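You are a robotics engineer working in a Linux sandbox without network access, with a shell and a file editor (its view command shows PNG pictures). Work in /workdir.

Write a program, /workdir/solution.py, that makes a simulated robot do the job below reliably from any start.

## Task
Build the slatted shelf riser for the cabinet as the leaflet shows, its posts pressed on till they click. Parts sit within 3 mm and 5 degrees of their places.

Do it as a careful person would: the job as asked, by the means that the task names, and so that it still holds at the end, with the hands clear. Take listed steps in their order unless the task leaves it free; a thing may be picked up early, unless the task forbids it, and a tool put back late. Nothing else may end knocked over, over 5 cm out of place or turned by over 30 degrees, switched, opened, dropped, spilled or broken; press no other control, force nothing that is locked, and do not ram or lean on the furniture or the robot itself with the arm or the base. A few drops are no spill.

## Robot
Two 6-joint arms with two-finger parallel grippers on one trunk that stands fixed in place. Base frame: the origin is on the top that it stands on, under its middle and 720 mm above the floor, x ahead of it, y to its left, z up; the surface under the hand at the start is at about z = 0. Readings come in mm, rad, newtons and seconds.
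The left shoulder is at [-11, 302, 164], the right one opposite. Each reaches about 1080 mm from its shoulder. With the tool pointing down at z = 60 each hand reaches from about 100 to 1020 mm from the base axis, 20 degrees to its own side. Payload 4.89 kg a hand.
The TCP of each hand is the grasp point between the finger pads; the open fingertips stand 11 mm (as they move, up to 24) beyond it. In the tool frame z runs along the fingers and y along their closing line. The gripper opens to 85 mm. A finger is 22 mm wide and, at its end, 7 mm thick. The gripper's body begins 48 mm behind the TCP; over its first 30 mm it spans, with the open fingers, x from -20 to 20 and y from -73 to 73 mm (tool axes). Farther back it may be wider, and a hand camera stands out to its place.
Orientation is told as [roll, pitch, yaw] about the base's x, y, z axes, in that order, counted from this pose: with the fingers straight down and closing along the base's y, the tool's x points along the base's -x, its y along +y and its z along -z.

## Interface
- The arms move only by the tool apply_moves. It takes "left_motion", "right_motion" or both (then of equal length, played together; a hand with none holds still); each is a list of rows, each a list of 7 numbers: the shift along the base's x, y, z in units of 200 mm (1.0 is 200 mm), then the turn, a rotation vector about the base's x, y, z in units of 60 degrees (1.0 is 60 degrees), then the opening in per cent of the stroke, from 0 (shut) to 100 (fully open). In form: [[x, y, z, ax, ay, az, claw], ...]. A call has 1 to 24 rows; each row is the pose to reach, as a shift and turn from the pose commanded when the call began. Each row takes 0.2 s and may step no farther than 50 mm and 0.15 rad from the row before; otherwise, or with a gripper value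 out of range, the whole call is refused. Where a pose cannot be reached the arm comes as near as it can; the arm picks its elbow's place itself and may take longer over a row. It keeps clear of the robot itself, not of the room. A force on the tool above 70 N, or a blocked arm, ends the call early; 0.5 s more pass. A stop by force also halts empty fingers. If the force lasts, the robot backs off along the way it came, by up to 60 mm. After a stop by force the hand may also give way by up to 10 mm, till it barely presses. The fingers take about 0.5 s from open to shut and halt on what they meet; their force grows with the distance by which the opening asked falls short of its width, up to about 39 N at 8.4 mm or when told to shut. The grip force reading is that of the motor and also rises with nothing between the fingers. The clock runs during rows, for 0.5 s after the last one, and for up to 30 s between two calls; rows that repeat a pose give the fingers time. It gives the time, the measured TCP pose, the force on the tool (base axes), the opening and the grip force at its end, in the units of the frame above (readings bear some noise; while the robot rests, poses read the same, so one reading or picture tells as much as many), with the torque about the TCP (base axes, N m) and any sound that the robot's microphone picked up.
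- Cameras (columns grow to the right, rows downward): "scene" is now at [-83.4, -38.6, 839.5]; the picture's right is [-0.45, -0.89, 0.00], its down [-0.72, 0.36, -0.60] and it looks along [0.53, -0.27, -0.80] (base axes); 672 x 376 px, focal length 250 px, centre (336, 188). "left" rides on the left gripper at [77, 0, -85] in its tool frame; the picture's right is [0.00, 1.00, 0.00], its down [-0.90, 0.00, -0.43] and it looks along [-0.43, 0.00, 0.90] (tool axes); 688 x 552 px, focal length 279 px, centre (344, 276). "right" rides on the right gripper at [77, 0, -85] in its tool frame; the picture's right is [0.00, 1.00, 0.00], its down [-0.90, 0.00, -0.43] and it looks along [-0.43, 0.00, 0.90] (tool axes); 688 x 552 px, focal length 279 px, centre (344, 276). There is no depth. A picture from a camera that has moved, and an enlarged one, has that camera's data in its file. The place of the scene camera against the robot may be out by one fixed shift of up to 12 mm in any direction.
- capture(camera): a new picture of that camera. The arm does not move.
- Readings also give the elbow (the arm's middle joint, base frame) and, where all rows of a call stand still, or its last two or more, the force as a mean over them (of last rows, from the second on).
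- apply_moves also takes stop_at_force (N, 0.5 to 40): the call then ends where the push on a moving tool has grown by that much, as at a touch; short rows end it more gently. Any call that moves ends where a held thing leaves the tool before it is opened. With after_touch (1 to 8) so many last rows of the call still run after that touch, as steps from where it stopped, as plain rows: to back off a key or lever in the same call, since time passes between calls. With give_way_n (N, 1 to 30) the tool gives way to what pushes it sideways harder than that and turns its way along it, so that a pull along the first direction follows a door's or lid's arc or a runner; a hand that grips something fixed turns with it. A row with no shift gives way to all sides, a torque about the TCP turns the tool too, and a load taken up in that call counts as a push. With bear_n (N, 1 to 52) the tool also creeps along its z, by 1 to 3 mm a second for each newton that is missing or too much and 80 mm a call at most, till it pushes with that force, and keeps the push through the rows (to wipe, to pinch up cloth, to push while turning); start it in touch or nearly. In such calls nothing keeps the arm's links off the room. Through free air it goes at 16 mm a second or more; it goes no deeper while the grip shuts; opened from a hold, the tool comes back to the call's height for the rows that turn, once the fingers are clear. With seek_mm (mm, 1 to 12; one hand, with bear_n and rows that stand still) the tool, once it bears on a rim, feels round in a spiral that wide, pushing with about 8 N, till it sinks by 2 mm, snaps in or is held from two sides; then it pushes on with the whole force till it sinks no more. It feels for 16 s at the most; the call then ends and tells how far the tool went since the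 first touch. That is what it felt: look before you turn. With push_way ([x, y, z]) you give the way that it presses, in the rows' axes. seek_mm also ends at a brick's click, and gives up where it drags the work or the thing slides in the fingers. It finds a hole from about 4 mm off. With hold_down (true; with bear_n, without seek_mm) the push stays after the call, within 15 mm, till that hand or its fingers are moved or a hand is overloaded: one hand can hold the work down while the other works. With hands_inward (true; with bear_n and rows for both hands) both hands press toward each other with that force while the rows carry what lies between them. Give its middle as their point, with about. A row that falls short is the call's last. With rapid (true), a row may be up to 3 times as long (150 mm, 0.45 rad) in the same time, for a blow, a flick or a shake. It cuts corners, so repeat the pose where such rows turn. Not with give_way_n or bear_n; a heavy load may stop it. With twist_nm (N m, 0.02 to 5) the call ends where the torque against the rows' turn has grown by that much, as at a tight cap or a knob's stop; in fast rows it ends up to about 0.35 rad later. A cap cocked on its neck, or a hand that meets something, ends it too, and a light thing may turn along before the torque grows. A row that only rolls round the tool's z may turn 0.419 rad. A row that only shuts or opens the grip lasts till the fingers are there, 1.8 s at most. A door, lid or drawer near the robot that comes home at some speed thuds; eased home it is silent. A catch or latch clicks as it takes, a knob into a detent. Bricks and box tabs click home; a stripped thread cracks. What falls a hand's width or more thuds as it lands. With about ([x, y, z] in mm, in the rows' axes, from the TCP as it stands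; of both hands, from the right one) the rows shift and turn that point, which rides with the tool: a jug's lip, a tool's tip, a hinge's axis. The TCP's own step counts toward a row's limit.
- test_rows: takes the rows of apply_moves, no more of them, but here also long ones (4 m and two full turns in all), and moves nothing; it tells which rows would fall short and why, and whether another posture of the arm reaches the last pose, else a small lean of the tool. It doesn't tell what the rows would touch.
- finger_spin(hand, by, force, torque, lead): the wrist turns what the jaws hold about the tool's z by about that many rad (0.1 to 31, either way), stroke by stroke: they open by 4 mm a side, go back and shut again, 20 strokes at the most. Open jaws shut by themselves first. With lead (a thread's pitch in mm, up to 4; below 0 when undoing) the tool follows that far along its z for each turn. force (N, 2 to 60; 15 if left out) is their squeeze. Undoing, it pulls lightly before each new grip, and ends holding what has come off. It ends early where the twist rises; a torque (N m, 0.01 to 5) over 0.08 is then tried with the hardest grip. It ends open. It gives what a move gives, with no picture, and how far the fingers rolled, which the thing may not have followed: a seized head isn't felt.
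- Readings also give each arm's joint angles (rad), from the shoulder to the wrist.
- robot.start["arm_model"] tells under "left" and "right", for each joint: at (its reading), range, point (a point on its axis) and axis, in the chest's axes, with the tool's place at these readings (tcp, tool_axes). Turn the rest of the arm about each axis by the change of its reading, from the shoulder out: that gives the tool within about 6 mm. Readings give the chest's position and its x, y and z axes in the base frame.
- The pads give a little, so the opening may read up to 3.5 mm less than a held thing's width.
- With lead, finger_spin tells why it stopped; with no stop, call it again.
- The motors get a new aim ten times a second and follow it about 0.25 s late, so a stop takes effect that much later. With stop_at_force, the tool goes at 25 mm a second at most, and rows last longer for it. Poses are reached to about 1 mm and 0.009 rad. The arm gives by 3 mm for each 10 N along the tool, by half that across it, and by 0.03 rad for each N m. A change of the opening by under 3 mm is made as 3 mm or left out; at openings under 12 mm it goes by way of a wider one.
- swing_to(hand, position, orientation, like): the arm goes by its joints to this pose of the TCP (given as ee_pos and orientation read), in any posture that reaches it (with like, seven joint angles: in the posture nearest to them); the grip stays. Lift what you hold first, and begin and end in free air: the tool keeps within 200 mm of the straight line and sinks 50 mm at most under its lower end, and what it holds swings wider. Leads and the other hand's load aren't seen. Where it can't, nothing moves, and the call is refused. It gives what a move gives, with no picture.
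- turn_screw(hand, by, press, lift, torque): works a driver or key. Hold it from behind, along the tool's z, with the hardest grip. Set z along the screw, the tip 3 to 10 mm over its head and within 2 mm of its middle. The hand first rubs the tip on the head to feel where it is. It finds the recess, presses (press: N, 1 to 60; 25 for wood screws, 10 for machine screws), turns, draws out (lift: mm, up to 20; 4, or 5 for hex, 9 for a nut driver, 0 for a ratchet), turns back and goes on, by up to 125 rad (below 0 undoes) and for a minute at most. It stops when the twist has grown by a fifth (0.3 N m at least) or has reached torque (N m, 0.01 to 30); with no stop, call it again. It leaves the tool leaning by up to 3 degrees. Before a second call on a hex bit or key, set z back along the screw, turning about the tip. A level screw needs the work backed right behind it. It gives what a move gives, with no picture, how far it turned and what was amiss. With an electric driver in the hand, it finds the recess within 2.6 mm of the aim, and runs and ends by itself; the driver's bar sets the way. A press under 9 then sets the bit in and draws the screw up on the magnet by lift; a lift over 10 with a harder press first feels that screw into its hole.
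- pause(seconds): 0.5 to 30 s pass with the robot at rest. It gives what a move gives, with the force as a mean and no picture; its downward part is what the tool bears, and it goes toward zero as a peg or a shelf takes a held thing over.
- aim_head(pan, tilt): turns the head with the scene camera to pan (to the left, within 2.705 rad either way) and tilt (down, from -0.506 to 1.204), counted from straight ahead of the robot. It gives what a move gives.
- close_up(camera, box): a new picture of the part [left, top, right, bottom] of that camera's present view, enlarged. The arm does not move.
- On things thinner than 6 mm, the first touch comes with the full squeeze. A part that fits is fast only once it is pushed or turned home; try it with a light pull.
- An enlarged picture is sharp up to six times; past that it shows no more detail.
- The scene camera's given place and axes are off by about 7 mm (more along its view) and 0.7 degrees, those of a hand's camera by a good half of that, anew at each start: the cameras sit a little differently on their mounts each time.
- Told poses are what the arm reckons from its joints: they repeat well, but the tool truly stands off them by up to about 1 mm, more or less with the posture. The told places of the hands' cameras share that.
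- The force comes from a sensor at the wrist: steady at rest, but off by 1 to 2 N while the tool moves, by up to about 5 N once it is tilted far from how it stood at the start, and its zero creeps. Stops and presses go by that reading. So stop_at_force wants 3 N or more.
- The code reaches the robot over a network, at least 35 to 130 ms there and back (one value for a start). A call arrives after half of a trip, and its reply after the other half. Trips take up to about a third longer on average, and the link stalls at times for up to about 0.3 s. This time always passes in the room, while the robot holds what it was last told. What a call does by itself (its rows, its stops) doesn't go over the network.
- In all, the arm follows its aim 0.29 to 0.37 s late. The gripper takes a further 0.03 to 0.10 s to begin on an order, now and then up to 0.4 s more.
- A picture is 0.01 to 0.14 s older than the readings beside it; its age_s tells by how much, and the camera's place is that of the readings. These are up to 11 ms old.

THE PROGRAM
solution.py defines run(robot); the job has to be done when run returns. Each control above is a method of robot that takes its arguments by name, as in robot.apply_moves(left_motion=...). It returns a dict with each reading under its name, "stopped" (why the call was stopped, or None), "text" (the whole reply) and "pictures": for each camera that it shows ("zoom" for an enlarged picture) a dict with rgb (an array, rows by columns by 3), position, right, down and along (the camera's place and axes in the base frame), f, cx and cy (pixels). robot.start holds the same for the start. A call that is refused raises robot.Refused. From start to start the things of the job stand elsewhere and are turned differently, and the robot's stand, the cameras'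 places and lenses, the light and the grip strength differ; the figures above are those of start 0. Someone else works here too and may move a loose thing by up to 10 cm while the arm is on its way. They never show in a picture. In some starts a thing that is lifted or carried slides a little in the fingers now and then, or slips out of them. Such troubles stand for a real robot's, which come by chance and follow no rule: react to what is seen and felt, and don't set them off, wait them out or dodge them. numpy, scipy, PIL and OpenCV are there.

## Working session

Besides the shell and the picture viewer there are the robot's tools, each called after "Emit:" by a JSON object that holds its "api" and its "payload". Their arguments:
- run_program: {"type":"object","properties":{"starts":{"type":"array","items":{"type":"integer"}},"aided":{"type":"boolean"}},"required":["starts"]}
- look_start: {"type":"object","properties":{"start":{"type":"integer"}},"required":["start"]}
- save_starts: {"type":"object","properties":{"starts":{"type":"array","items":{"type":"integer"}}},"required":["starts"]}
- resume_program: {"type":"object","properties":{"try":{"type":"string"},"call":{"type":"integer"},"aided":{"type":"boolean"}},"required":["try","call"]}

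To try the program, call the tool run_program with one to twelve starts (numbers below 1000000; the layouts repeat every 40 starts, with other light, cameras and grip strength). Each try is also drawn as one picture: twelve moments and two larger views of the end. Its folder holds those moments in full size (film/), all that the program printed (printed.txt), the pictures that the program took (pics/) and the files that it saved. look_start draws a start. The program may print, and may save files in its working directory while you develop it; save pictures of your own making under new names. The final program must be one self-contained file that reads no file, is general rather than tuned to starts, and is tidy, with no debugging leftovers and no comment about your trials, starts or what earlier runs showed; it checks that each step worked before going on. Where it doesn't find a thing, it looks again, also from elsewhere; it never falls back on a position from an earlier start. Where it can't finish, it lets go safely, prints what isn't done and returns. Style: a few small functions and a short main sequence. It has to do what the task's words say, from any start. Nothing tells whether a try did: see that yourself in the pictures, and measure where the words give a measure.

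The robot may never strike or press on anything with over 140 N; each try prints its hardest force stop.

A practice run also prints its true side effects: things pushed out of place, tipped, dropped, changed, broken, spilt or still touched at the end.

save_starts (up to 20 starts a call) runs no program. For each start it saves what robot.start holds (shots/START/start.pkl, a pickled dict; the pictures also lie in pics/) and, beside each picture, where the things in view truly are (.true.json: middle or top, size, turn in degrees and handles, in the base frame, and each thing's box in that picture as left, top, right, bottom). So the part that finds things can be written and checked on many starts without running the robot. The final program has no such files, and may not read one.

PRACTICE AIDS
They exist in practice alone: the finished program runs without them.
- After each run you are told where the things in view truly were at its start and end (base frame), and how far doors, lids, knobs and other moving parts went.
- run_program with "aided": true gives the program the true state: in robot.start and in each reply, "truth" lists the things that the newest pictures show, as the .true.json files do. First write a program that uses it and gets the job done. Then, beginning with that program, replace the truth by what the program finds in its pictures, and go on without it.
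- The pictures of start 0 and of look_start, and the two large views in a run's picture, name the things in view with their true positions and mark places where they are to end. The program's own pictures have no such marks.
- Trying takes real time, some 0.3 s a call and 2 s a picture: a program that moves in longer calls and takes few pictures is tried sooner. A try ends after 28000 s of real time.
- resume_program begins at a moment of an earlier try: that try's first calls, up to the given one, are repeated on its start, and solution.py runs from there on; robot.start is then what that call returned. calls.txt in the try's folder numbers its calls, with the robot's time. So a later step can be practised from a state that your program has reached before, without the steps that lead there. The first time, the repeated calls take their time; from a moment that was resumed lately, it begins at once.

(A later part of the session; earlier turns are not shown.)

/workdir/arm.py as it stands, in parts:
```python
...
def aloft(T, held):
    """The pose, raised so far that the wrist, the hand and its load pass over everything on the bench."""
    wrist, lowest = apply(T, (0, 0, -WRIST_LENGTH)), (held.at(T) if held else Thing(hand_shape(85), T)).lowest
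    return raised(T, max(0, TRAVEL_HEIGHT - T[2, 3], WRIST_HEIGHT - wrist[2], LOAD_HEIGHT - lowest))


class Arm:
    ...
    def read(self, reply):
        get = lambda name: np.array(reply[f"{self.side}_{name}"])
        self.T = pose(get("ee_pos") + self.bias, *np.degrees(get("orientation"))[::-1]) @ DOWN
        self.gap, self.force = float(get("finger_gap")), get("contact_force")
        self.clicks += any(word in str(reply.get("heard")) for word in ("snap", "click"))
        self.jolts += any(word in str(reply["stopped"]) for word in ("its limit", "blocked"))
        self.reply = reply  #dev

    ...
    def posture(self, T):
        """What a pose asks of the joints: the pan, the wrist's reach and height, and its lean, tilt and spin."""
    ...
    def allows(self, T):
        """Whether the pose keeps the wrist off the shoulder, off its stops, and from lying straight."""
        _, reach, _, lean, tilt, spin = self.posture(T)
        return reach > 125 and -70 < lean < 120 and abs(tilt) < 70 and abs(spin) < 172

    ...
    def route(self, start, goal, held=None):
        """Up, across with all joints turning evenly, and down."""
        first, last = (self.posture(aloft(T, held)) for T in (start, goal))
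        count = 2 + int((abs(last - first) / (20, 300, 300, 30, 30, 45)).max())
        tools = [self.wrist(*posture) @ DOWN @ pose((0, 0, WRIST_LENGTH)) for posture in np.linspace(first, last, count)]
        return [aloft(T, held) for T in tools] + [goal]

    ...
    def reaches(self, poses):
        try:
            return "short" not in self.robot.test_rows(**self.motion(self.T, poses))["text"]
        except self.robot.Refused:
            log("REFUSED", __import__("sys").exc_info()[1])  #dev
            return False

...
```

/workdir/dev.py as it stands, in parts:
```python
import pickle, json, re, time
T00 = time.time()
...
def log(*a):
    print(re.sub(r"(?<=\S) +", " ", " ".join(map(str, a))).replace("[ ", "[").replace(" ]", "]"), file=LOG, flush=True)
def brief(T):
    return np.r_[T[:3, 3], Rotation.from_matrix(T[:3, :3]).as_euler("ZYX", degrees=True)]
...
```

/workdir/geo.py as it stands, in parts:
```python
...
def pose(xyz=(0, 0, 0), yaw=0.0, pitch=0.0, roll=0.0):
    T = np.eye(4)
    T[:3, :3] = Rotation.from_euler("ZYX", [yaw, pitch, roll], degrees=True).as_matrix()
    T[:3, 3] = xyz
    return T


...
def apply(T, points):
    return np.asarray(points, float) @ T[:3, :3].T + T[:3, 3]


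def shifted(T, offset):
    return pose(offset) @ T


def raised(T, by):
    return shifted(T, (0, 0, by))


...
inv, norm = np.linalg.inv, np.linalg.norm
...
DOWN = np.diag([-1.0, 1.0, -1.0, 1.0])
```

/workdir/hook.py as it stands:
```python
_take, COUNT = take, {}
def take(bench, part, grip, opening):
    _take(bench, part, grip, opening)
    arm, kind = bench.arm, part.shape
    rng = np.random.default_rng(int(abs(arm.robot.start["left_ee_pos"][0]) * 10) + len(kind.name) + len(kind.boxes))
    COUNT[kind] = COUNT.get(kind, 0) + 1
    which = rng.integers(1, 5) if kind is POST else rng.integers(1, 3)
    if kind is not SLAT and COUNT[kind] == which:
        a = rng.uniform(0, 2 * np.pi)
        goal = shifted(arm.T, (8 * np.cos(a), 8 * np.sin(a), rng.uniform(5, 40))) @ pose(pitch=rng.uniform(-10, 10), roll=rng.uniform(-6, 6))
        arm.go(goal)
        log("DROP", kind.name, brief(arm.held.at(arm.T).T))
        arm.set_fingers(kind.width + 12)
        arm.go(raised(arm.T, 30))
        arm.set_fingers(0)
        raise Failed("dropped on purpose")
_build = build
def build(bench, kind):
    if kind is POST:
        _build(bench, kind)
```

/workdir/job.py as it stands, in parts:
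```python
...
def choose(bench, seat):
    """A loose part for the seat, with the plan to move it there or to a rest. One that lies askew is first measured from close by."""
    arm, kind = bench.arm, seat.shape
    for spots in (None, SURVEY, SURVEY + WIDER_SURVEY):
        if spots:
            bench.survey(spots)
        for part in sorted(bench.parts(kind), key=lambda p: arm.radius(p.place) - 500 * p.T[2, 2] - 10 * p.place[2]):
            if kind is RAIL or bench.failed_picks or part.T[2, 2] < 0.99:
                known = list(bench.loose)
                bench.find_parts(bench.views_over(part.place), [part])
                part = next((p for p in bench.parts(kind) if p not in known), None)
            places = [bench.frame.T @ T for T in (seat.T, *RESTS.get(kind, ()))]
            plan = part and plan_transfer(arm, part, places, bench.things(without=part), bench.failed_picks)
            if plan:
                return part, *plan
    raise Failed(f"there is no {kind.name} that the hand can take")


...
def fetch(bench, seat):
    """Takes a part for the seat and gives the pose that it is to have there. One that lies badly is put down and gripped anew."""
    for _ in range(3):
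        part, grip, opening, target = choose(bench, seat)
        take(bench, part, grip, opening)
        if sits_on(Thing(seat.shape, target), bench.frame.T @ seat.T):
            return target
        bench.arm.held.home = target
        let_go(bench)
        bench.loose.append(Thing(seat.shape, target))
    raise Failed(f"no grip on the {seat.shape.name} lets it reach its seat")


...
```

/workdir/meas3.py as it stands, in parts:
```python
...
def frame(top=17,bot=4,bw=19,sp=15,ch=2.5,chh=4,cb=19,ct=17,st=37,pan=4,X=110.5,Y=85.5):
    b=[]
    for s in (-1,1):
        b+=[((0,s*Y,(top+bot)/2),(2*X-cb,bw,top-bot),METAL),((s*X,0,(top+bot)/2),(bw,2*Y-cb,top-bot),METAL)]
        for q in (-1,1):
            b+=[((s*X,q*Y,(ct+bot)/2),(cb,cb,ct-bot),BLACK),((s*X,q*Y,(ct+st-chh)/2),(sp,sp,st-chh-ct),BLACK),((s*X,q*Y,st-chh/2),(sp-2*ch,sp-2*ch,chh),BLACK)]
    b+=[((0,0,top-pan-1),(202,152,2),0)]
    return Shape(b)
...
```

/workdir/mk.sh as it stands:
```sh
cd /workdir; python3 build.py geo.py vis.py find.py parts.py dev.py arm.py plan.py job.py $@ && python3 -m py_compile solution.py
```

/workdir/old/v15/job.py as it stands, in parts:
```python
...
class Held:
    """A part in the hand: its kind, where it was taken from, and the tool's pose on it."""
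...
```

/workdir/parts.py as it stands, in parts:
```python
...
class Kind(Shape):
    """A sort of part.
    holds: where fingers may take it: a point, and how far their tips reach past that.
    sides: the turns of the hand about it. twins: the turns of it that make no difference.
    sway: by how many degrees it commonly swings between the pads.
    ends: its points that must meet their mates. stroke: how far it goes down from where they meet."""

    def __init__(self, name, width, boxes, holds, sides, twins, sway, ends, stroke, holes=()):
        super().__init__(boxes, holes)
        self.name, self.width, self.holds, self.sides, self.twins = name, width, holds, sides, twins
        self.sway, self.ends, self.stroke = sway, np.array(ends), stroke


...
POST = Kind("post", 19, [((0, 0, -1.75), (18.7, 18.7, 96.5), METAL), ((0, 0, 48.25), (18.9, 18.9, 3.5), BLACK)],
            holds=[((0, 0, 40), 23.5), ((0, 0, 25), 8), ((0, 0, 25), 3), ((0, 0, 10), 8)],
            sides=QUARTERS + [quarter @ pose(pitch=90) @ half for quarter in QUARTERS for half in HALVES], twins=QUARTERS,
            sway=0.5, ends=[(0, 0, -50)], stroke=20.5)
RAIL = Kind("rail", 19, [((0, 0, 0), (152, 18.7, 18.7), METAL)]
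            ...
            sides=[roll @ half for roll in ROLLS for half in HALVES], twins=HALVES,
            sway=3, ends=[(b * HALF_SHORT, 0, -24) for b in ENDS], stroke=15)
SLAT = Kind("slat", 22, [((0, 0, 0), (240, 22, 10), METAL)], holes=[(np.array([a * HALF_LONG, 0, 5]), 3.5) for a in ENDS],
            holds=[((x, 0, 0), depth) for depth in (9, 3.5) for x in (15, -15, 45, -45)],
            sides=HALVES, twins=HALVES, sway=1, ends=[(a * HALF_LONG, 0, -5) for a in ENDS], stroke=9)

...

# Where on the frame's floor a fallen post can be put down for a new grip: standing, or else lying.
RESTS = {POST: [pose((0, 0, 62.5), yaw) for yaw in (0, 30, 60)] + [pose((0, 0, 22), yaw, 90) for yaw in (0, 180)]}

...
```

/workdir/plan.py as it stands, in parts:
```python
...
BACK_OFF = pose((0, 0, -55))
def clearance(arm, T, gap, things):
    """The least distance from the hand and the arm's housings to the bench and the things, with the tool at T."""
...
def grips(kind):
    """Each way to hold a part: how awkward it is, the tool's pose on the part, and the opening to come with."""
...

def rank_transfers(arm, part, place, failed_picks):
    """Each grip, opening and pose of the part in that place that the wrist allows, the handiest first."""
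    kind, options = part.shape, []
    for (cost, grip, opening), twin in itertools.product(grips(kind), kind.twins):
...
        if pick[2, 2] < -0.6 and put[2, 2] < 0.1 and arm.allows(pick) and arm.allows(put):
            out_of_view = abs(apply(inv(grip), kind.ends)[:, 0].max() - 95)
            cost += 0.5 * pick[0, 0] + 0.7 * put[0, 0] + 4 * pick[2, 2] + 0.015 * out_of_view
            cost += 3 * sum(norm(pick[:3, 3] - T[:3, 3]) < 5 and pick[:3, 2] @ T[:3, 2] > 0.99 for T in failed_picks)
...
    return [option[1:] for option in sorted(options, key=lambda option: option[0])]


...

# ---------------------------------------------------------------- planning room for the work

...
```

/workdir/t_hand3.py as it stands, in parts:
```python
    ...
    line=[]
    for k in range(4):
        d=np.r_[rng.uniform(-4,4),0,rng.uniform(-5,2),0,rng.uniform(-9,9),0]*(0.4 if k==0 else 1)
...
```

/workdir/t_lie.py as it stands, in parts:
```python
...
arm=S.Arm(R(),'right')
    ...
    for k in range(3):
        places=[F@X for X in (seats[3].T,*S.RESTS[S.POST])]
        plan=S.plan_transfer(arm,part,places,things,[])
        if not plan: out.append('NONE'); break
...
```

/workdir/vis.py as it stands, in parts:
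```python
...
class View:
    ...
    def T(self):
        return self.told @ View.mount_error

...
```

```bash
cd /workdir; for s in 27 31; do echo "#### $s"; grep -v "^  [rl] " runs/020_start$s/log.txt | awk '/DROP|slipped/{c=200} c&&c--' | sed -E 's/(slat|rail)\[[^ ]*//g' | grep -v -E "^(fixed|slide|frame |lined|check)" | cut -c1-200; done
```

```text
#### 27
DROP post [297.55 -641.58 113.5 90.78 4.18 1.21]
FAILED dropped on purpose
loose        post[278,-751,13,130,-90,-40](0.79,0.1) post[327,-690,13,-173,-88,-78](0.8,0.1)
===== post [246.83 -577.6 66.42]
loose post[328,-689,14,-165,-80,-86](0.86,0.3)
plan post 0.5 13 grip [18. 0. 15. 180. -75. 0.] 26 pick [330. -704. 31. -69. 14. 10.] put [333. -450. 77. -90. -75. -0.] [14. 314. 140. 42. -70. -134.] place 1
take 0.74 [(48, 48), (15, 20)] [-0.02 0.51 0.32 -0.02 0.02 -0.02]
FAILED something is in the fingers' way to the post
loose        post[278,-751,13,17,-89,72](0.77,0.1) post[326,-690,13,34,-87,75](0.82,0.1)
===== post [246.82 -577.32 66.28]
loose post[328,-689,13,-167,-81,-84](0.86,0.2)
plan post 0.5 12 grip [18. -0. 5. 0. -75. 180.] 26 pick [327. -695. 30. -74. -16. 10.] put [333. -462. 39. 90. -15. 0.] [-48. 259. 273. 11. 10. 139.] place 4
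take 0.66 [(48, 48), (23, 35)] [-0.03 0.47 1.37 -0.04 0.01 -0.04]
in hand 0.58 [(28, 30), (20, 35)] [-0.34 -0.01 -0.8 -0.06 -0.36 0.01] 0 2.0
in hand 0.66 [(25, 28), (23, 35)] [-0.68 -0.07 -1.43 0.01 -1.81 -0.02] -7 4
loose post[334,-470,22,-177,-82,87](0.77,0.5)
plan post 3 13 grip [23. 0. 38. 0. 60. 0.] 34 pick [330. -432. 45. -94. -29. 9.] put [247. -600. 104. -90. 60. -0.] [-83. 410. 226. 60. 7. -4.] place 0
take 0.59 [(37, 48), (17, 29)] [0.1 -0.65 -0.68 -0.31 -0.08 0.14]
in hand 0.8 [(63, 66), (42, 52)] [-0.81 0.07 -1.09 0.02 0.42 0.14] 0 2.0
lowered [0.79 1.53]
pressed 3 [1.63 1.51]
===== post [247.53 -356.78 66.02]
loose post[279,-751,13,178,-84,-88](0.99,0.4)
plan post 3 15 grip [16. 0. 25. 0. 90. 0.] 34 pick [277. -776. 29. 89. 0. -6.] put [248. -341. 91. 124. 90. 34.] [38. 347. 91. 90. -51. 0.] place 0
take 0.73 [(45, 48), (22, 30)] [0.03 0.42 -0.23 -0.07 0.03 -0.09]
FAILED something is in the fingers' way to the post
loose        post[279,-751,13,172,-88,-83](0.78,0.1)
===== post [247.65 -356.72 66.42]
loose post[279,-751,13,178,-83,-89](0.97,0.4)
plan post 3 16 grip [21. 0. 25. 0. 90. 0.] 34 pick [277. -776. 34. 89. 0. -7.] put [248. -336. 91. 180. 90. 90.] [39. 352. 91. 90. -51. 0.] place 0
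take 0.67 [(46, 48), (20, 30)] [0.02 0.38 -0.35 -0.18 0.05 -0.09]
FAILED something is in the fingers' way to the post
loose        post[279,-751,13,170,-89,-81](0.72,0.1)
===== post [247.67 -356.84 66.24]
loose post[279,-751,14,-178,-84,-93](0.93,0.2)
plan post 3 14 grip [18. 0. 35. 180. -60. 0.] 34 pick [277. -786. 31. -87. 30. 6.] put [248. -339. 102. -90. -60. -0.] [34. 319. 223. 44. -46. -144.] place 0
take 0.83 [(47, 48), (17, 20)] [-0.04 0.23 0.34 -0.01 0.05 -0.01]
FAILED something is in the fingers' way to the post
loose        post[279,-751,13,162,-89,-73](0.8,0.1)
===== post [247.48 -356.88 66.36]
loose post[279,-751,13,180,-87,-91](0.88,0.2)
plan post 3 15 grip [18. 0. 30. 0. 75. 0.] 34 pick [278. -781. 31. 90. -15. -3.] put [248. -339. 96. 90. 75. 0.] [38. 341. 159. 66. -50. 18.] place 0
take 0.82 [(48, 48), (25, 30)] [0.02 0.29 -0.4 -0.16 0.03 -0.14]
FAILED something is in the fingers' way to the post
loose        post[278,-751,13,11,-88,78](0.75,0.1)
===== post [247.43 -356.9 66.49]
loose post[279,-751,13,179,-86,-89](0.9,0.4)
plan post 3 15 grip [18. 0. 15. 0. 75. 0.] 34 pick [278. -766. 30. 91. -15. -4.] put [247. -339. 81. 90. 75. 0.] [38. 341. 144. 66. -50. 18.] place 0
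take 0.73 [(48, 48), (22, 30)] [0.11 0.73 -0.72 -0.19 -0. -0.12]
FAILED something is in the fingers' way to the post
loose        post[279,-751,13,174,-88,-85](0.82,0.1)
===== post [247.61 -356.82 66.25]
loose post[279,-751,13,176,-83,-87](0.97,0.5)
plan post 3 14 grip [23. 0. 38. 180. -60. 0.] 34 pick [276. -789. 36. -87. 29. 8.] put [248. -334. 104. -90. -60. -0.] [35. 324. 225. 45. -45. -145.] place 0
take 0.78 [(48, 48), (16, 20)] [-0. 0.1 0.21 -0.03 0.01 -0.02]
FAILED something is in the fingers' way to the post
#### 31
DROP post [284.02 -707.71 84.8 1.49 1.72 -2.81]
FAILED dropped on purpose
loose post[390,-640,53,1,0,0](0.84,0.8) post[390,-700,53,90,0,0](0.71,0.7)        post[228,-736,18,14,-84,10](0.87,0.0)
===== post [463.22 -345.22 66.21]
loose post[390,-639,53,0,0,0](0.84,1.0)
plan post 3 10 grip [0. 0. 40. 0. 0. 0.] 34 pick [390. -640. 93. 0. -0. 0.] put [463. -345. 106. 5. 0. 0.] [-9. 388. 348. 0. 0. 14.] place 0
take 0.96 [(47, 48), (30, 30)] [-0.04 0.09 -0.02 -0.06 -0.03 0.13]
in hand 0.77 [(51, 66), (35, 35)] [-0.03 -0.18 0.11 0.22 0.04 0.02] 0 2.0
lowered [0.33 1.29]
pressed 2 [0.52 -0.21]
===== post [313.33 -580.55 66.35]
plan post 3 10 grip [0. 0. 40. -90. 0. 0.] 34 pick [390. -700. 93. -0. 0. 0.] put [313. -581. 106. 5. 0. 0.] [-59. 268. 348. 0. -0. 64.] place 0
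take 0.96 [(47, 48), (30, 30)] [-0.16 -0.34 -0. 0.02 0.09 0.72]
in hand 0.97 [(66, 66), (35, 35)] [-0.17 -0.36 -0.05 -0.02 -0.05 -0.] 0 2.0
lowered [0.25 1.14]
pressed 3 [0.56 -0.26]
===== post [293.85 -360.21 66.04]
loose post[228,-736,19,3,-84,22](0.93,0.7)
plan post 3 13 grip [16. 0. 25. 0. 90. 0.] 34 pick [207. -746. 36. 25. 5. 2.] put [292. -345. 91. -28. 90. -123.] [36. 356. 91. 90. -59. -0.] place 0
take 0.97 [(48, 48), (30, 30)] [0.02 -0.06 -0.49 0.01 0.09 -0.03]
in hand 0.8 [(42, 52), (25, 25)] [-0.02 -0.26 0.26 0.03 0.48 0.07] 0 2.0
in hand 0.93 [(55, 58), (25, 25)] [-0.92 -0.06 1.9 0.03 2.08 -0.12] 0 4
lowered [0.31 18.93]
pressed 3 [0.48 23.59]
in hand 0.92 [(54, 58), (24, 25)] [0.06 -0.07 0.02 0. 0.06 0.13] 0 2.0
seen [0.96 23.14]
in hand 0.9 [(53, 58), (25, 25)] [-0.01 0.02 -0.07 0. 0.04 -0.03] 0 2.0
lowered [0.56 18.86]
pressed 3 [0.44 22.86]
in hand 0.89 [(54, 58), (23, 25)] [0.01 -0.02 -0.04 0.01 0.03 0.03] 0 2.0
seen [0.85 22.61]
in hand 0.92 [(54, 58), (25, 25)] [0.03 -0. -0.04 0. -0.01 -0.02] 0 2.0
lowered [0.97 19.01]
in hand 0.9 [(53, 58), (25, 25)] [0.04 -0.02 -0.05 -0. 0.01 -0.01] 0 2.0
lowered [1.72 18.84]
pressed 3 [1.09 23.1]
in hand 0.92 [(54, 58), (24, 25)] [0. -0. 0.01 -0.01 0.07 0.02] 0 2.0
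seen [1.42 22.79]
in hand 0.92 [(54, 58), (25, 25)] [0.02 0. -0.07 0. 0.02 -0.02] 0 2.0
lowered [2.06 18.65]
pressed 3 [2.53 23.67]
in hand 0.88 [(50, 56), (23, 25)] [-0.01 -0.03 0.14 -0.01 0.05 0.16] 0 2.0
seen [1.7 23.4]
in hand 0.92 [(52, 56), (25, 25)] [0.04 0.02 -0.02 -0.01 -0.04 0.04] 0 2.0
lowered [2.02 18.78]
pressed 3 [2.12 23.15]
in hand 0.9 [(52, 57), (24, 25)] [0.14 0.05 0.06 0. -0.19 -0.06] 0 2.0
seen [2.06 23.21]
in hand 0.9 [(53, 58), (25, 25)] [0.08 -0.02 -0.05 -0. -0.17 -0.07] 0 2.0
lowered [0.22 18.78]
pressed 3 [0.59 22.64]
in hand 0.92 [(53, 57), (24, 25)] [0.04 0.01 -0. -0.01 -0.09 0.08] 0 2.0
seen [1.32 22.73]
in hand 0.9 [(52, 57), (25, 25)] [0.04 -0.01 -0.05 -0. -0.1 -0.02] 0 2.0
lowered [0.19 18.76]
pressed 3 [0.91 22.87]
in hand 0.92 [(52, 56), (24, 25)] [0.02 -0.01 -0.03 0. -0. 0.] 0 2.0
seen [1.24 22.97]
FAILED the post does not go onto its seat
in hand 0.96 [(28, 28), (25, 25)] [0.1 -0.04 -0.21 -0. -0.21 0.03] 0 2.0
loose        post[228,-737,18,13,-84,11](0.85,0.1)
===== post [293.2 -360.69 66.08]
loose post[228,-737,19,5,-84,19](0.91,0.7)
plan post 3 13 grip [21. 0. 25. 0. 90. 0.] 34 pick [208. -747. 41. 25. 5. 2.] put [291. -340. 91. 177. 90. 82.] [36. 359. 91. 90. -59. 0.] place 0
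take 0.97 [(48, 48), (30, 30)] [-0. 0.13 -0.21 -0.08 0.05 -0.07]
in hand 0.7 [(42, 60), (24, 25)] [-0.06 -0.37 -0.15 0.04 0.15 0.11] 0 2.0
lowered [0.14 16.74]
pressed 4 [0.73 2.66]
```

```bash
cd /workdir; grep -B1 "FAILED something" runs/020_start27/log.txt | grep "^  r" | cut -c1-140; python3 show.py 020_start27; grep -h "^plan" runs/020_start3[0235]/log.txt | grep -v "grip \[0. 0. 40." | cut -c1-170
```

```text
  r t=200.0/750 to [329.7 -704.2 31.4 -68.6 14.1 9.9] e [-0.5 -1.3 6.3 -0. -0.2 0.1] F [-1.1 0.2 0.9] gap 26.4 {'stop_at_force': 6} {'stoppe
  r t=324.7/1241 to [276.8 -775.6 28.9 89.3 0.2 -6.] e [-0.7 -0.1 14.2 0.2 0. -0.1] F [-1.2 0.1 1.3] gap 34.4 {'stop_at_force': 6} {'stopped
  r t=363.6/1341 to [276.2 -775.6 33.8 89.3 0.2 -7.] e [-0. -0.5 8.7 0. 0.1 0.3] F [-1.7 0.1 1.] gap 34.4 {'stop_at_force': 6} {'stopped': '
  r t=402.2/1445 to [276.8 -786.4 31.4 -87.4 30. 6.4] e [-1.2 -8.4 14.3 -0.2 -0. -0.4] F [0.1 0.4 -0.2] gap 34.1 {'stop_at_force': 6} {'stop
  r t=443.4/1554 to [277.2 -780.2 30.9 89.9 -15. -2.5] e [-0.4 -4.9 15.6 -0.1 -0.2 -0.1] F [-1.8 0.3 1.] gap 34.4 {'stop_at_force': 6} {'sto
  r t=484.7/1656 to [277. -764.9 30.4 90.4 -14.9 -4.3] e [-1. -4.3 15.1 -0.3 -0.1 0.] F [-1. -0.1 1.4] gap 34.1 {'stop_at_force': 6} {'stopp
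  r t=525.8/1744 to [276.1 -789.1 36.3 -86.6 29.4 7.9] e [-0.9 -5.2 8.6 -0.1 -0.5 -0.3] F [-2. 0.1 1.3] gap 34.1 {'stop_at_force': 6} {'stop
0:frame(005) 1:frame(019) 2:frame(005) 3:loose(005) 4:frame(049) 5:take(057) 6:hand(065) 7:near(065) 8:take(082) 9:hand(089) 10:near(089) 11:take(104) 12:frame(118) 13:loose(118) 14:loose(132) 15:take(140) 16:frame(147) 17:loose(147) 18:loose(160) 19:take(169) 20:hand(177) 21:hand(177) 22:loose(186) 23:take(198) 24:hand(206) 25:near(206) 26:loose(218) 27:take(226) 28:frame(232) 29:loose(232) 30:loose(245) 31:take(253) 32:frame(259) 33:loose(259) 34:loose(272) 35:take(279) 36:frame(286) 37:loose(286) 38:loose(299) 39:take(306) 40:frame(313) 41:loose(313) 42:loose(325) 43:take(333) 44:frame(339) 45:loose(339) 46:loose(352) 47:take(359)
plan post 3 13 grip [18. 0. 15. 0. 75. 0.] 34 pick [416. -733. 55. 109. 10. 7.] put [310. -581. 81. -88. 75. -0.] [-73. 452. 143. 75. 14. -4.] place 0
plan post 3 14 grip [16. 0. 25. 0. 90. 0.] 34 pick [336. -717. 29. 68. 1. -11.] put [302. -327. 91. 122. 90. 30.] [36. 386. 92. 90. -56. 0.] place 0
plan post 3 14 grip [16. 0. 25. 0. 90. 0.] 34 pick [315. -722. 29. 55. -0. -5.] put [302. -334. 91. -37. 90. -128.] [35. 382. 91. 90. -56. -0.] place 0
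plan post 3 15 grip [-21. 0. 25. 180. 90. 0.] 34 pick [473. -688. 41. -171. 6. -4.] put [301. -314. 92. -153. 90. 114.] [38. 395. 92. 90. -55. 0.] place 0
plan post 3 14 grip [-21. 0. 25. 180. 90. 0.] 34 pick [411. -604. 42. -109. 6. -1.] put [299. -321. 91. 16. 90. -78.] [37. 385. 91. 90. -56. -0.] place 0
```

```bash
cd /workdir; python3 show.py 020_start27 26 21 22
```

```text
(no output)
```

View /tmp/o.png

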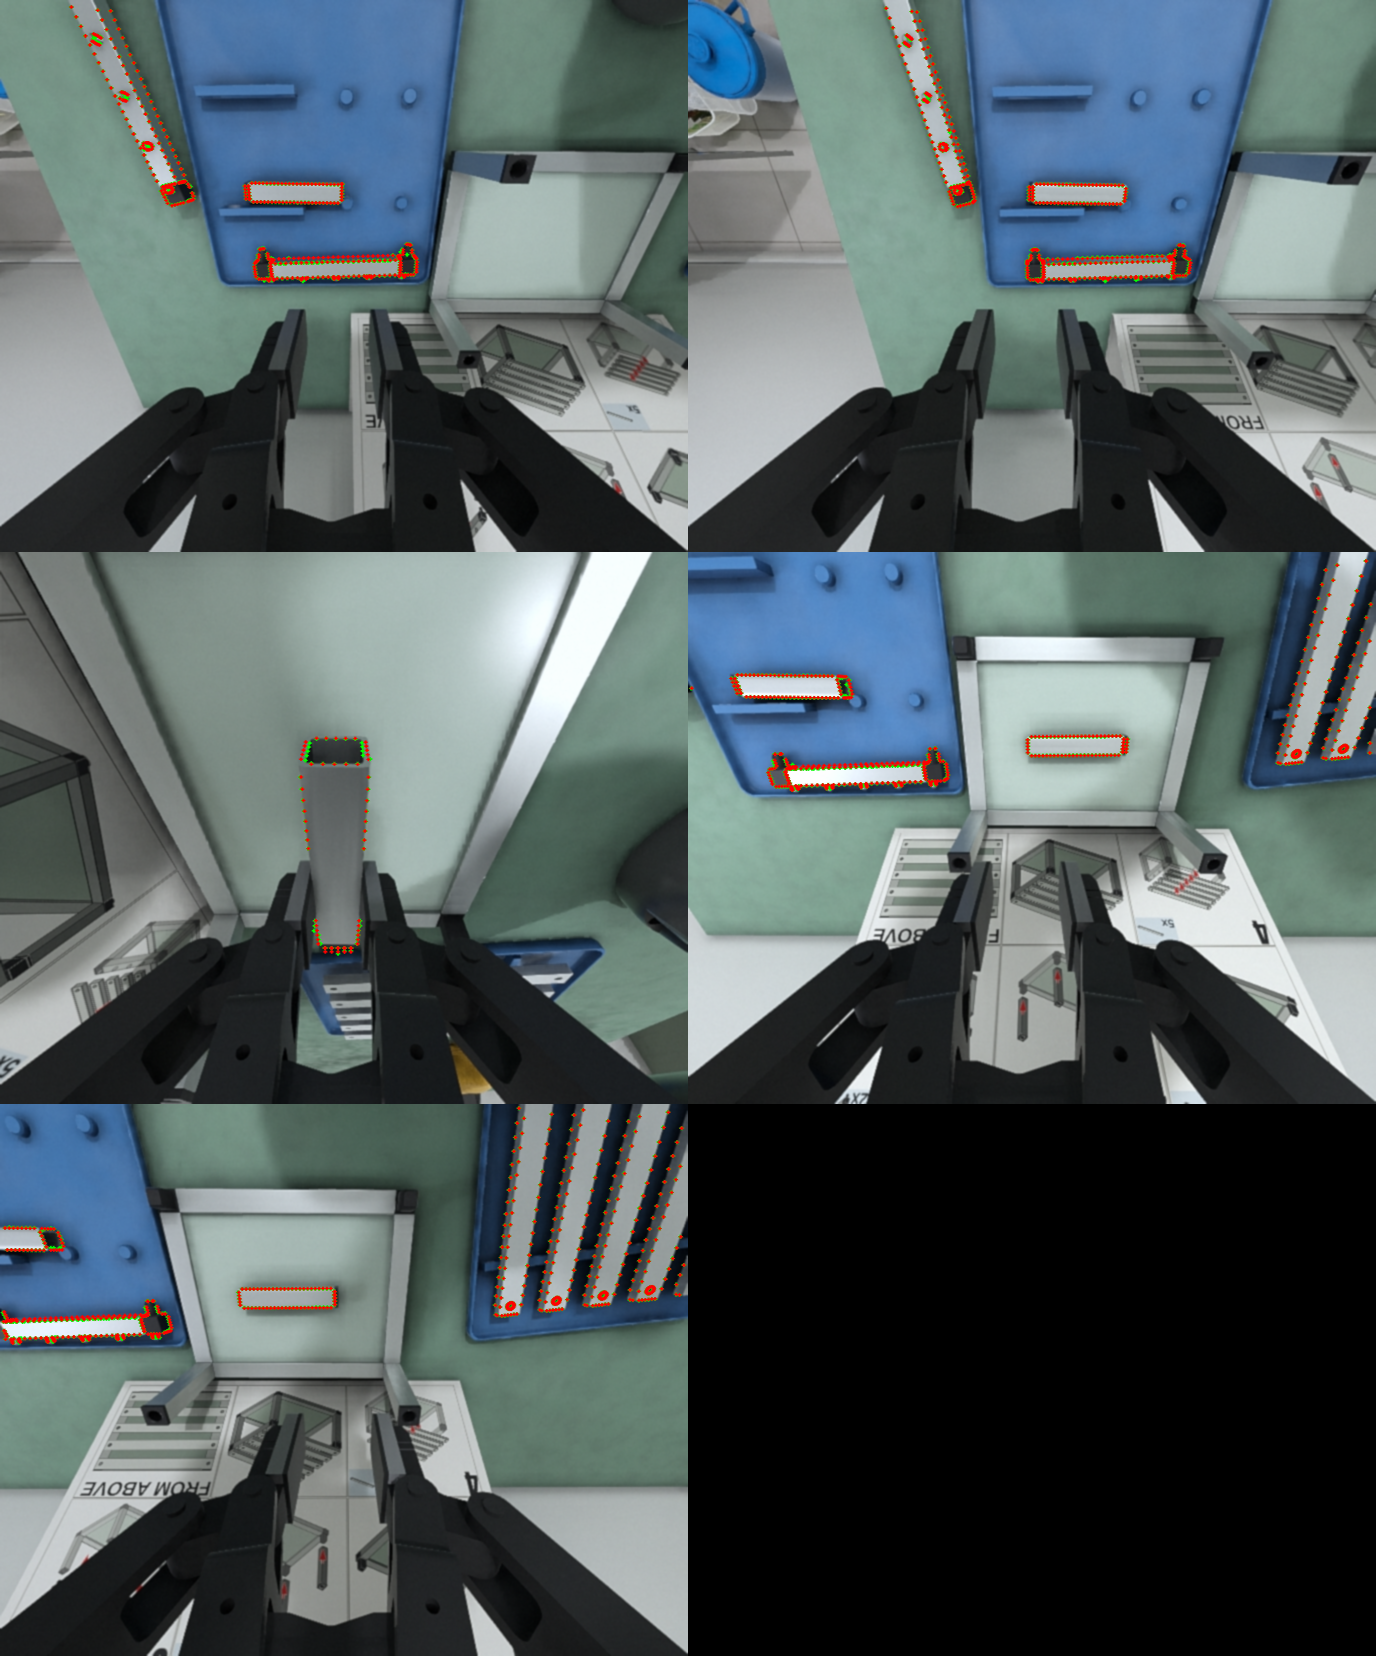

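```bash
cd /workdir; python3 - <<'E'
s=open('plan.py').read()
a=s.index('def rank_transfers'); b=s.index('# ---------------------------------------------------------------- planning room')
s=s[:a]+'''def rank_transfers(arm, part, places, failed_picks):
    """Each grip, opening and pose of the part in one of the places that the wrist allows, the handiest first."""
    kind, options = part.shape, []
    for (cost, grip, opening), place, twin in itertools.product(grips(kind), places, kind.twins):
        pick, put = part.T @ grip, place @ twin @ grip
        if pick[2, 2] < -0.6 and -put[2, 2] > np.cos(np.radians(kind.lean)) and arm.allows(pick) and arm.allows(put):
            out_of_view = abs(apply(inv(grip), kind.ends)[:, 0].max() - 95)
            cost += 0.5 * pick[0, 0] + 0.7 * put[0, 0] + 4 * pick[2, 2] - 6 * place[2, 2] + 0.015 * out_of_view
            cost += sum(max(0, 6 - norm(pick[:3, 3] - T[:3, 3]) / 5) for T in failed_picks)
            options.append((cost, grip, opening, place @ twin))
    return [option[1:] for option in sorted(options, key=lambda option: option[0])]


def plan_transfer(arm, part, places, things, failed_picks):
    """The handiest grip, opening and final pose of the part that are free and in reach all the way."""
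    options, width = rank_transfers(arm, part, places, failed_picks), part.shape.width
    for margin, (grip, opening, target) in itertools.product((3, 0.5, -2), options):
        pick, put = part.T @ grip, target @ grip
        ends = ((pick, opening, [part]), (put, width + 8, []), (pick @ BACK_OFF, opening, []), (put @ BACK_OFF, opening, []))
        if all(clearance(arm, T, gap, things + more) >= margin for T, gap, more in ends):
            carry = arm.route(pick, raised(put, -5), Held(part, grip))
            path = arm.route(arm.T, pick @ BACK_OFF) + [pick] + carry + [put @ BACK_OFF, aloft(put @ BACK_OFF, None)]
            if arm.reaches(path):
                log("plan", part.shape.name, margin, len(path), "grip", brief(grip @ DOWN).round(), opening, "pick", brief(pick @ DOWN).round(), "put", brief(put @ DOWN).round(), arm.posture(put).round(), "z", target[2, 3].round())  #dev
                return grip, opening, target
            log("  r no way", brief(grip @ DOWN).round(), arm.posture(pick).round(), arm.posture(put).round())  #dev
    log("NO PLAN", part.shape.name, brief(part.T))  #dev
    return None


'''+s[b:]
open('plan.py','w').write(s)
s=open('parts.py').read()
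s=s.replace('''    sway: by how many degrees it commonly swings between the pads.
''','''    sway: by how many degrees it commonly swings between the pads. lean: how far the hand may lean to put it down.
''')
s=s.replace("twins, sway, ends, stroke, holes=()):","twins, sway, lean, ends, stroke, holes=()):").replace("self.sway, self.ends, self.stroke = sway, np.array(ends), stroke","self.sway, self.lean, self.ends, self.stroke = sway, lean, np.array(ends), stroke")
s=s.replace("holds=[((0, 0, 40), 23.5), ((0, 0, 25), 8), ((0, 0, 25), 3), ((0, 0, 10), 8)],","holds=[((0, 0, 40), 23.5), ((0, 0, 25), 8), ((0, 0, 25), 3), ((0, 0, 10), 8), ((0, 0, -10), 8), ((0, 0, -32), 8)],")
s=s.replace("sway=0.5, ends","sway=0.5, lean=63, ends").replace("sway=3, ends","sway=3, lean=96, ends").replace("sway=1, ends","sway=1, lean=50, ends")
s=s.replace("RESTS = {POST: [pose((0, 0, 62.5), yaw) for yaw in (0, 30, 60)] + [pose((0, 0, 22), yaw, 90) for yaw in (0, 180)]}","RESTS = [pose((0, 0, 62.5), yaw) for yaw in (0, 30, 60)] + [pose((0, 0, 22), yaw, 90) for yaw in (0, 90, 180, 270)]")
open('parts.py','w').write(s)
s=open('job.py').read()
s=s.replace('''    """A loose part for the seat, with the plan to move it there or to a rest. One that lies askew is first measured from close by."""''',
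'''    """A loose part with the plan to move it to the seat or, if it is a fallen post, to a rest.
    A part that lies askew is first measured from close by."""''')
s=s.replace('''            places = [bench.frame.T @ T for T in (seat.T, *RESTS.get(kind, ()))]
''','''            places = [bench.frame.T @ T for T in (RESTS if part and kind is POST and part.T[2, 2] < 0.9 else [seat.T])]
''')
open('job.py','w').write(s)
s=open('dev.py').read()
s=s.replace("import pickle, json, re, time","import pickle, json, re, time, warnings\nwarnings.filterwarnings('ignore', 'Gimbal')")
open('dev.py','w').write(s)
s=open('t_lie.py').read()
s=s.replace("places=[F@X for X in (seats[3].T,*S.RESTS[S.POST])]","places=[F@X for X in (seats[3].T,*S.RESTS)]").replace("plan=S.plan_transfer(arm,part,places,things,[])","plan=S.plan_transfer(arm,part,places[1:] if part.T[2,2]<0.9 else places[:1],things,[])").replace("range(3):","range(4):")
open('t_lie.py','w').write(s)
E
sh mk.sh; (timeout 550 python3 t_lie.py 1 25 > /tmp/l1.txt &  timeout 550 python3 t_lie.py 2 25 > /tmp/l2.txt; wait); cat /tmp/l1.txt /tmp/l2.txt | sed -E "s/'//g; s/place/p/g; s/room/r/g" | cut -c6-
```

```text
46 [ 364. -643.] 342 [p1 th60 z-22 r5, p0 th0 z40 r8] 4
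59 [ 312. -696.] 298 [p2 th60 z20 r4, p0 th0 z40 r8] 2
59 [ 227. -726.] 194 [p3 th60 z35 r3, p0 th0 z40 r8] 1
43 [ 255. -682.] 101 [p1 th60 z-22 r7, p0 th0 z40 r8] 2
53 [ 189. -653.] 195 [p2 th60 z35 r5, p0 th0 z40 r8] 1
52 [ 360. -720.] 224 [p2 th60 z35 r4, p0 th0 z40 r8] 1
43 [ 200. -664.] 190 [p2 th60 z35 r5, p0 th0 z40 r8] 1
40 [ 270. -673.] 213 [p2 th60 z35 r5, p0 th0 z40 r8] 1
59 [ 317. -703.] 308 [p2 th60 z0 r6, p0 th0 z40 r8] 2
41 [ 338. -707.] 3 [p3 th60 z35 r4, p0 th0 z40 r8] 1
69 [ 397. -661.] 77 [p1 th60 z20 r8, p0 th0 z40 r8] 2
69 [ 318. -689.] 174 [p2 th60 z35 r4, p0 th0 z40 r8] 1
44 [ 241. -712.] 238 [p1 th60 z0 r6, p0 th0 z40 r8] 3
59 [ 327. -688.] 23 [p3 th60 z35 r4, p0 th0 z40 r8] 1
53 [ 394. -647.] 359 [p7 th105 z19 r7, p7 th90 z25 r7, p7 th90 z25 r7, p7 th90 z25 r7] 11
59 [ 288. -704.] 275 [p2 th60 z20 r8, p0 th0 z40 r8] 2
41 [ 275. -667.] 131 [p6 th90 z25 r7, p3 th60 z38 r4, p0 th0 z40 r8] 4
52 [ 268. -697.] 102 [p5 th90 z25 r3, p7 th90 z25 r7, p7 th90 z25 r7, p7 th90 z25 r7] 8
56 [ 386. -756.] 279 [p1 th60 z20 r4, p0 th0 z40 r8] 2
96 [ 350. -755.] 248 [p1 th60 z0 r7, p0 th0 z40 r8] 3
60 [ 322. -621.] 48 [p6 th135 z4 r6, p2 th60 z38 r7, p0 th0 z40 r8] 15
56 [ 314. -757.] 189 [p2 th60 z35 r4, p0 th0 z40 r8] 1
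53 [ 389. -693.] 305 [p1 th60 z35 r6, p0 th0 z40 r8] 1
69 [ 387. -664.] 83 [p2 th60 z35 r4, p0 th0 z40 r8] 1
79 [ 181. -650.] 250 [p1 th60 z20 r4, p0 th0 z40 r8] 2
57 [ 256. -522.] 107 [p5 th90 z-32 r1, p7 th90 z25 r7, p7 th90 z25 r7, p7 th90 z25 r7] 8
57 [ 412. -608.] 68 [p2 th60 z35 r8, p0 th0 z40 r8] 1
74 [ 305. -654.] 54 [p1 th60 z20 r8, p0 th0 z40 r8] 2
56 [ 335. -711.] 348 [p2 th60 z35 r4, p0 th0 z40 r8] 1
74 [ 227. -654.] 184 [p2 th60 z35 r8, p0 th0 z40 r8] 1
60 [ 314. -719.] 170 [p2 th60 z35 r8, p0 th0 z40 r8] 1
96 [ 316. -705.] 186 [p2 th60 z35 r4, p0 th0 z40 r8] 1
45 [ 222. -760.] 221 [p3 th60 z35 r2, p0 th0 z40 r8] 18
59 [ 312. -713.] 188 [p1 th60 z-22 r6, p0 th0 z40 r8] 3
74 [ 236. -687.] 164 [p2 th60 z35 r8, p0 th0 z40 r8] 2
52 [ 228. -695.] 181 [p2 th60 z35 r4, p0 th0 z40 r8] 1
59 [ 319. -702.] 182 [p3 th60 z35 r4, p0 th0 z40 r8] 1
96 [ 425. -734.] 15 [p7 th90 z25 r7, p2 th60 z38 r4, p0 th0 z40 r8] 4
41 [ 233. -681.] 161 [p2 th60 z0 r8, p0 th0 z40 r8] 3
96 [ 222. -707.] 188 [p7 th90 z25 r7, p2 th60 z38 r4, p0 th0 z40 r8] 4
79 [ 288. -600.] 109 [p5 th90 z25 r6, p7 th90 z25 r7, p2 th60 z38 r7, p0 th0 z40 r8] 4
45 [ 326. -703.] 21 [p3 th60 z35 r4, p0 th0 z40 r8] 1
96 [ 392. -702.] 67 [p7 th90 z25 r6, p2 th60 z38 r4, p0 th0 z40 r8] 3
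41 [ 298. -679.] 286 [p4 th90 z25 r7, p6 th90 z25 r7, p3 th60 z38 r4, p0 th0 z40 r8] 6
59 [ 279. -656.] 92 [p6 th90 z25 r7, p3 th60 z38 r4, p0 th0 z40 r8] 3
41 [ 356. -653.] 351 [p3 th60 z35 r4, p0 th0 z40 r8] 1
79 [ 250. -671.] 201 [p7 th90 z25 r4, p2 th60 z38 r7, p0 th0 z40 r8] 5
48 [ 432. -625.] 38 [p2 th60 z35 r8, p0 th0 z40 r8] 1
46 [ 222. -589.] 93 [p5 th90 z25 r4, p7 th90 z25 r7, p2 th60 z38 r7, p0 th0 z40 r8] 3
43 [ 407. -716.] 340 [p2 th60 z35 r5, p0 th0 z40 r8] 1
```

```bash
cd /workdir; python3 - <<'E'
s=open('parts.py').read()
s=s.replace("[pose((0, 0, 22), yaw, 90) for yaw in (0, 90, 180, 270)]","[pose((0, 0, 22), yaw, 90) for yaw in (90, -90)]")
s=s.replace("# Where on the frame's floor a fallen post can be put down for a new grip: standing, or else lying.","# How a fallen post can be put down in the frame's middle for a new grip: standing, or else lying across the arm's reach.")
open('parts.py','w').write(s)
s=open('job.py').read()
s=s.replace('''            places = [bench.frame.T @ T for T in (RESTS if part and kind is POST and part.T[2, 2] < 0.9 else [seat.T])]
''','''            fallen = part and kind is POST and part.T[2, 2] < 0.9
            places = [shifted(T, bench.frame.place) for T in RESTS] if fallen else [bench.frame.T @ seat.T]
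''')
s=s.replace("    for _ in range(3):\n        part, grip, opening, target = choose","    for _ in range(4):\n        part, grip, opening, target = choose")
open('job.py','w').write(s)
s=open('t_lie.py').read()
s=s.replace("places=[F@X for X in (seats[3].T,*S.RESTS)]","places=[F@seats[3].T]+[S.shifted(X,F[:3,3]) for X in S.RESTS]")
open('t_lie.py','w').write(s)
E
sh mk.sh; (timeout 550 python3 t_lie.py 1 50 > /tmp/l1.txt &  timeout 550 python3 t_lie.py 2 50 > /tmp/l2.txt; wait); cat /tmp/l1.txt /tmp/l2.txt | grep -o "place[0-9]\|NONE\|\] [0-9]*$" | tr -d '\n' | sed -E 's/\] [0-9]+/\n/g; s/place[123]/S /g; s/place[45]/L /g' | sort | uniq -c;  cat /tmp/l1.txt /tmp/l2.txt | grep -E "NONE|room-|room0"
```

```text
     28 L S place0
     72 S place0
```

```bash
cd /workdir; sh mk.sh hook.py
```

```text
(no output)
```

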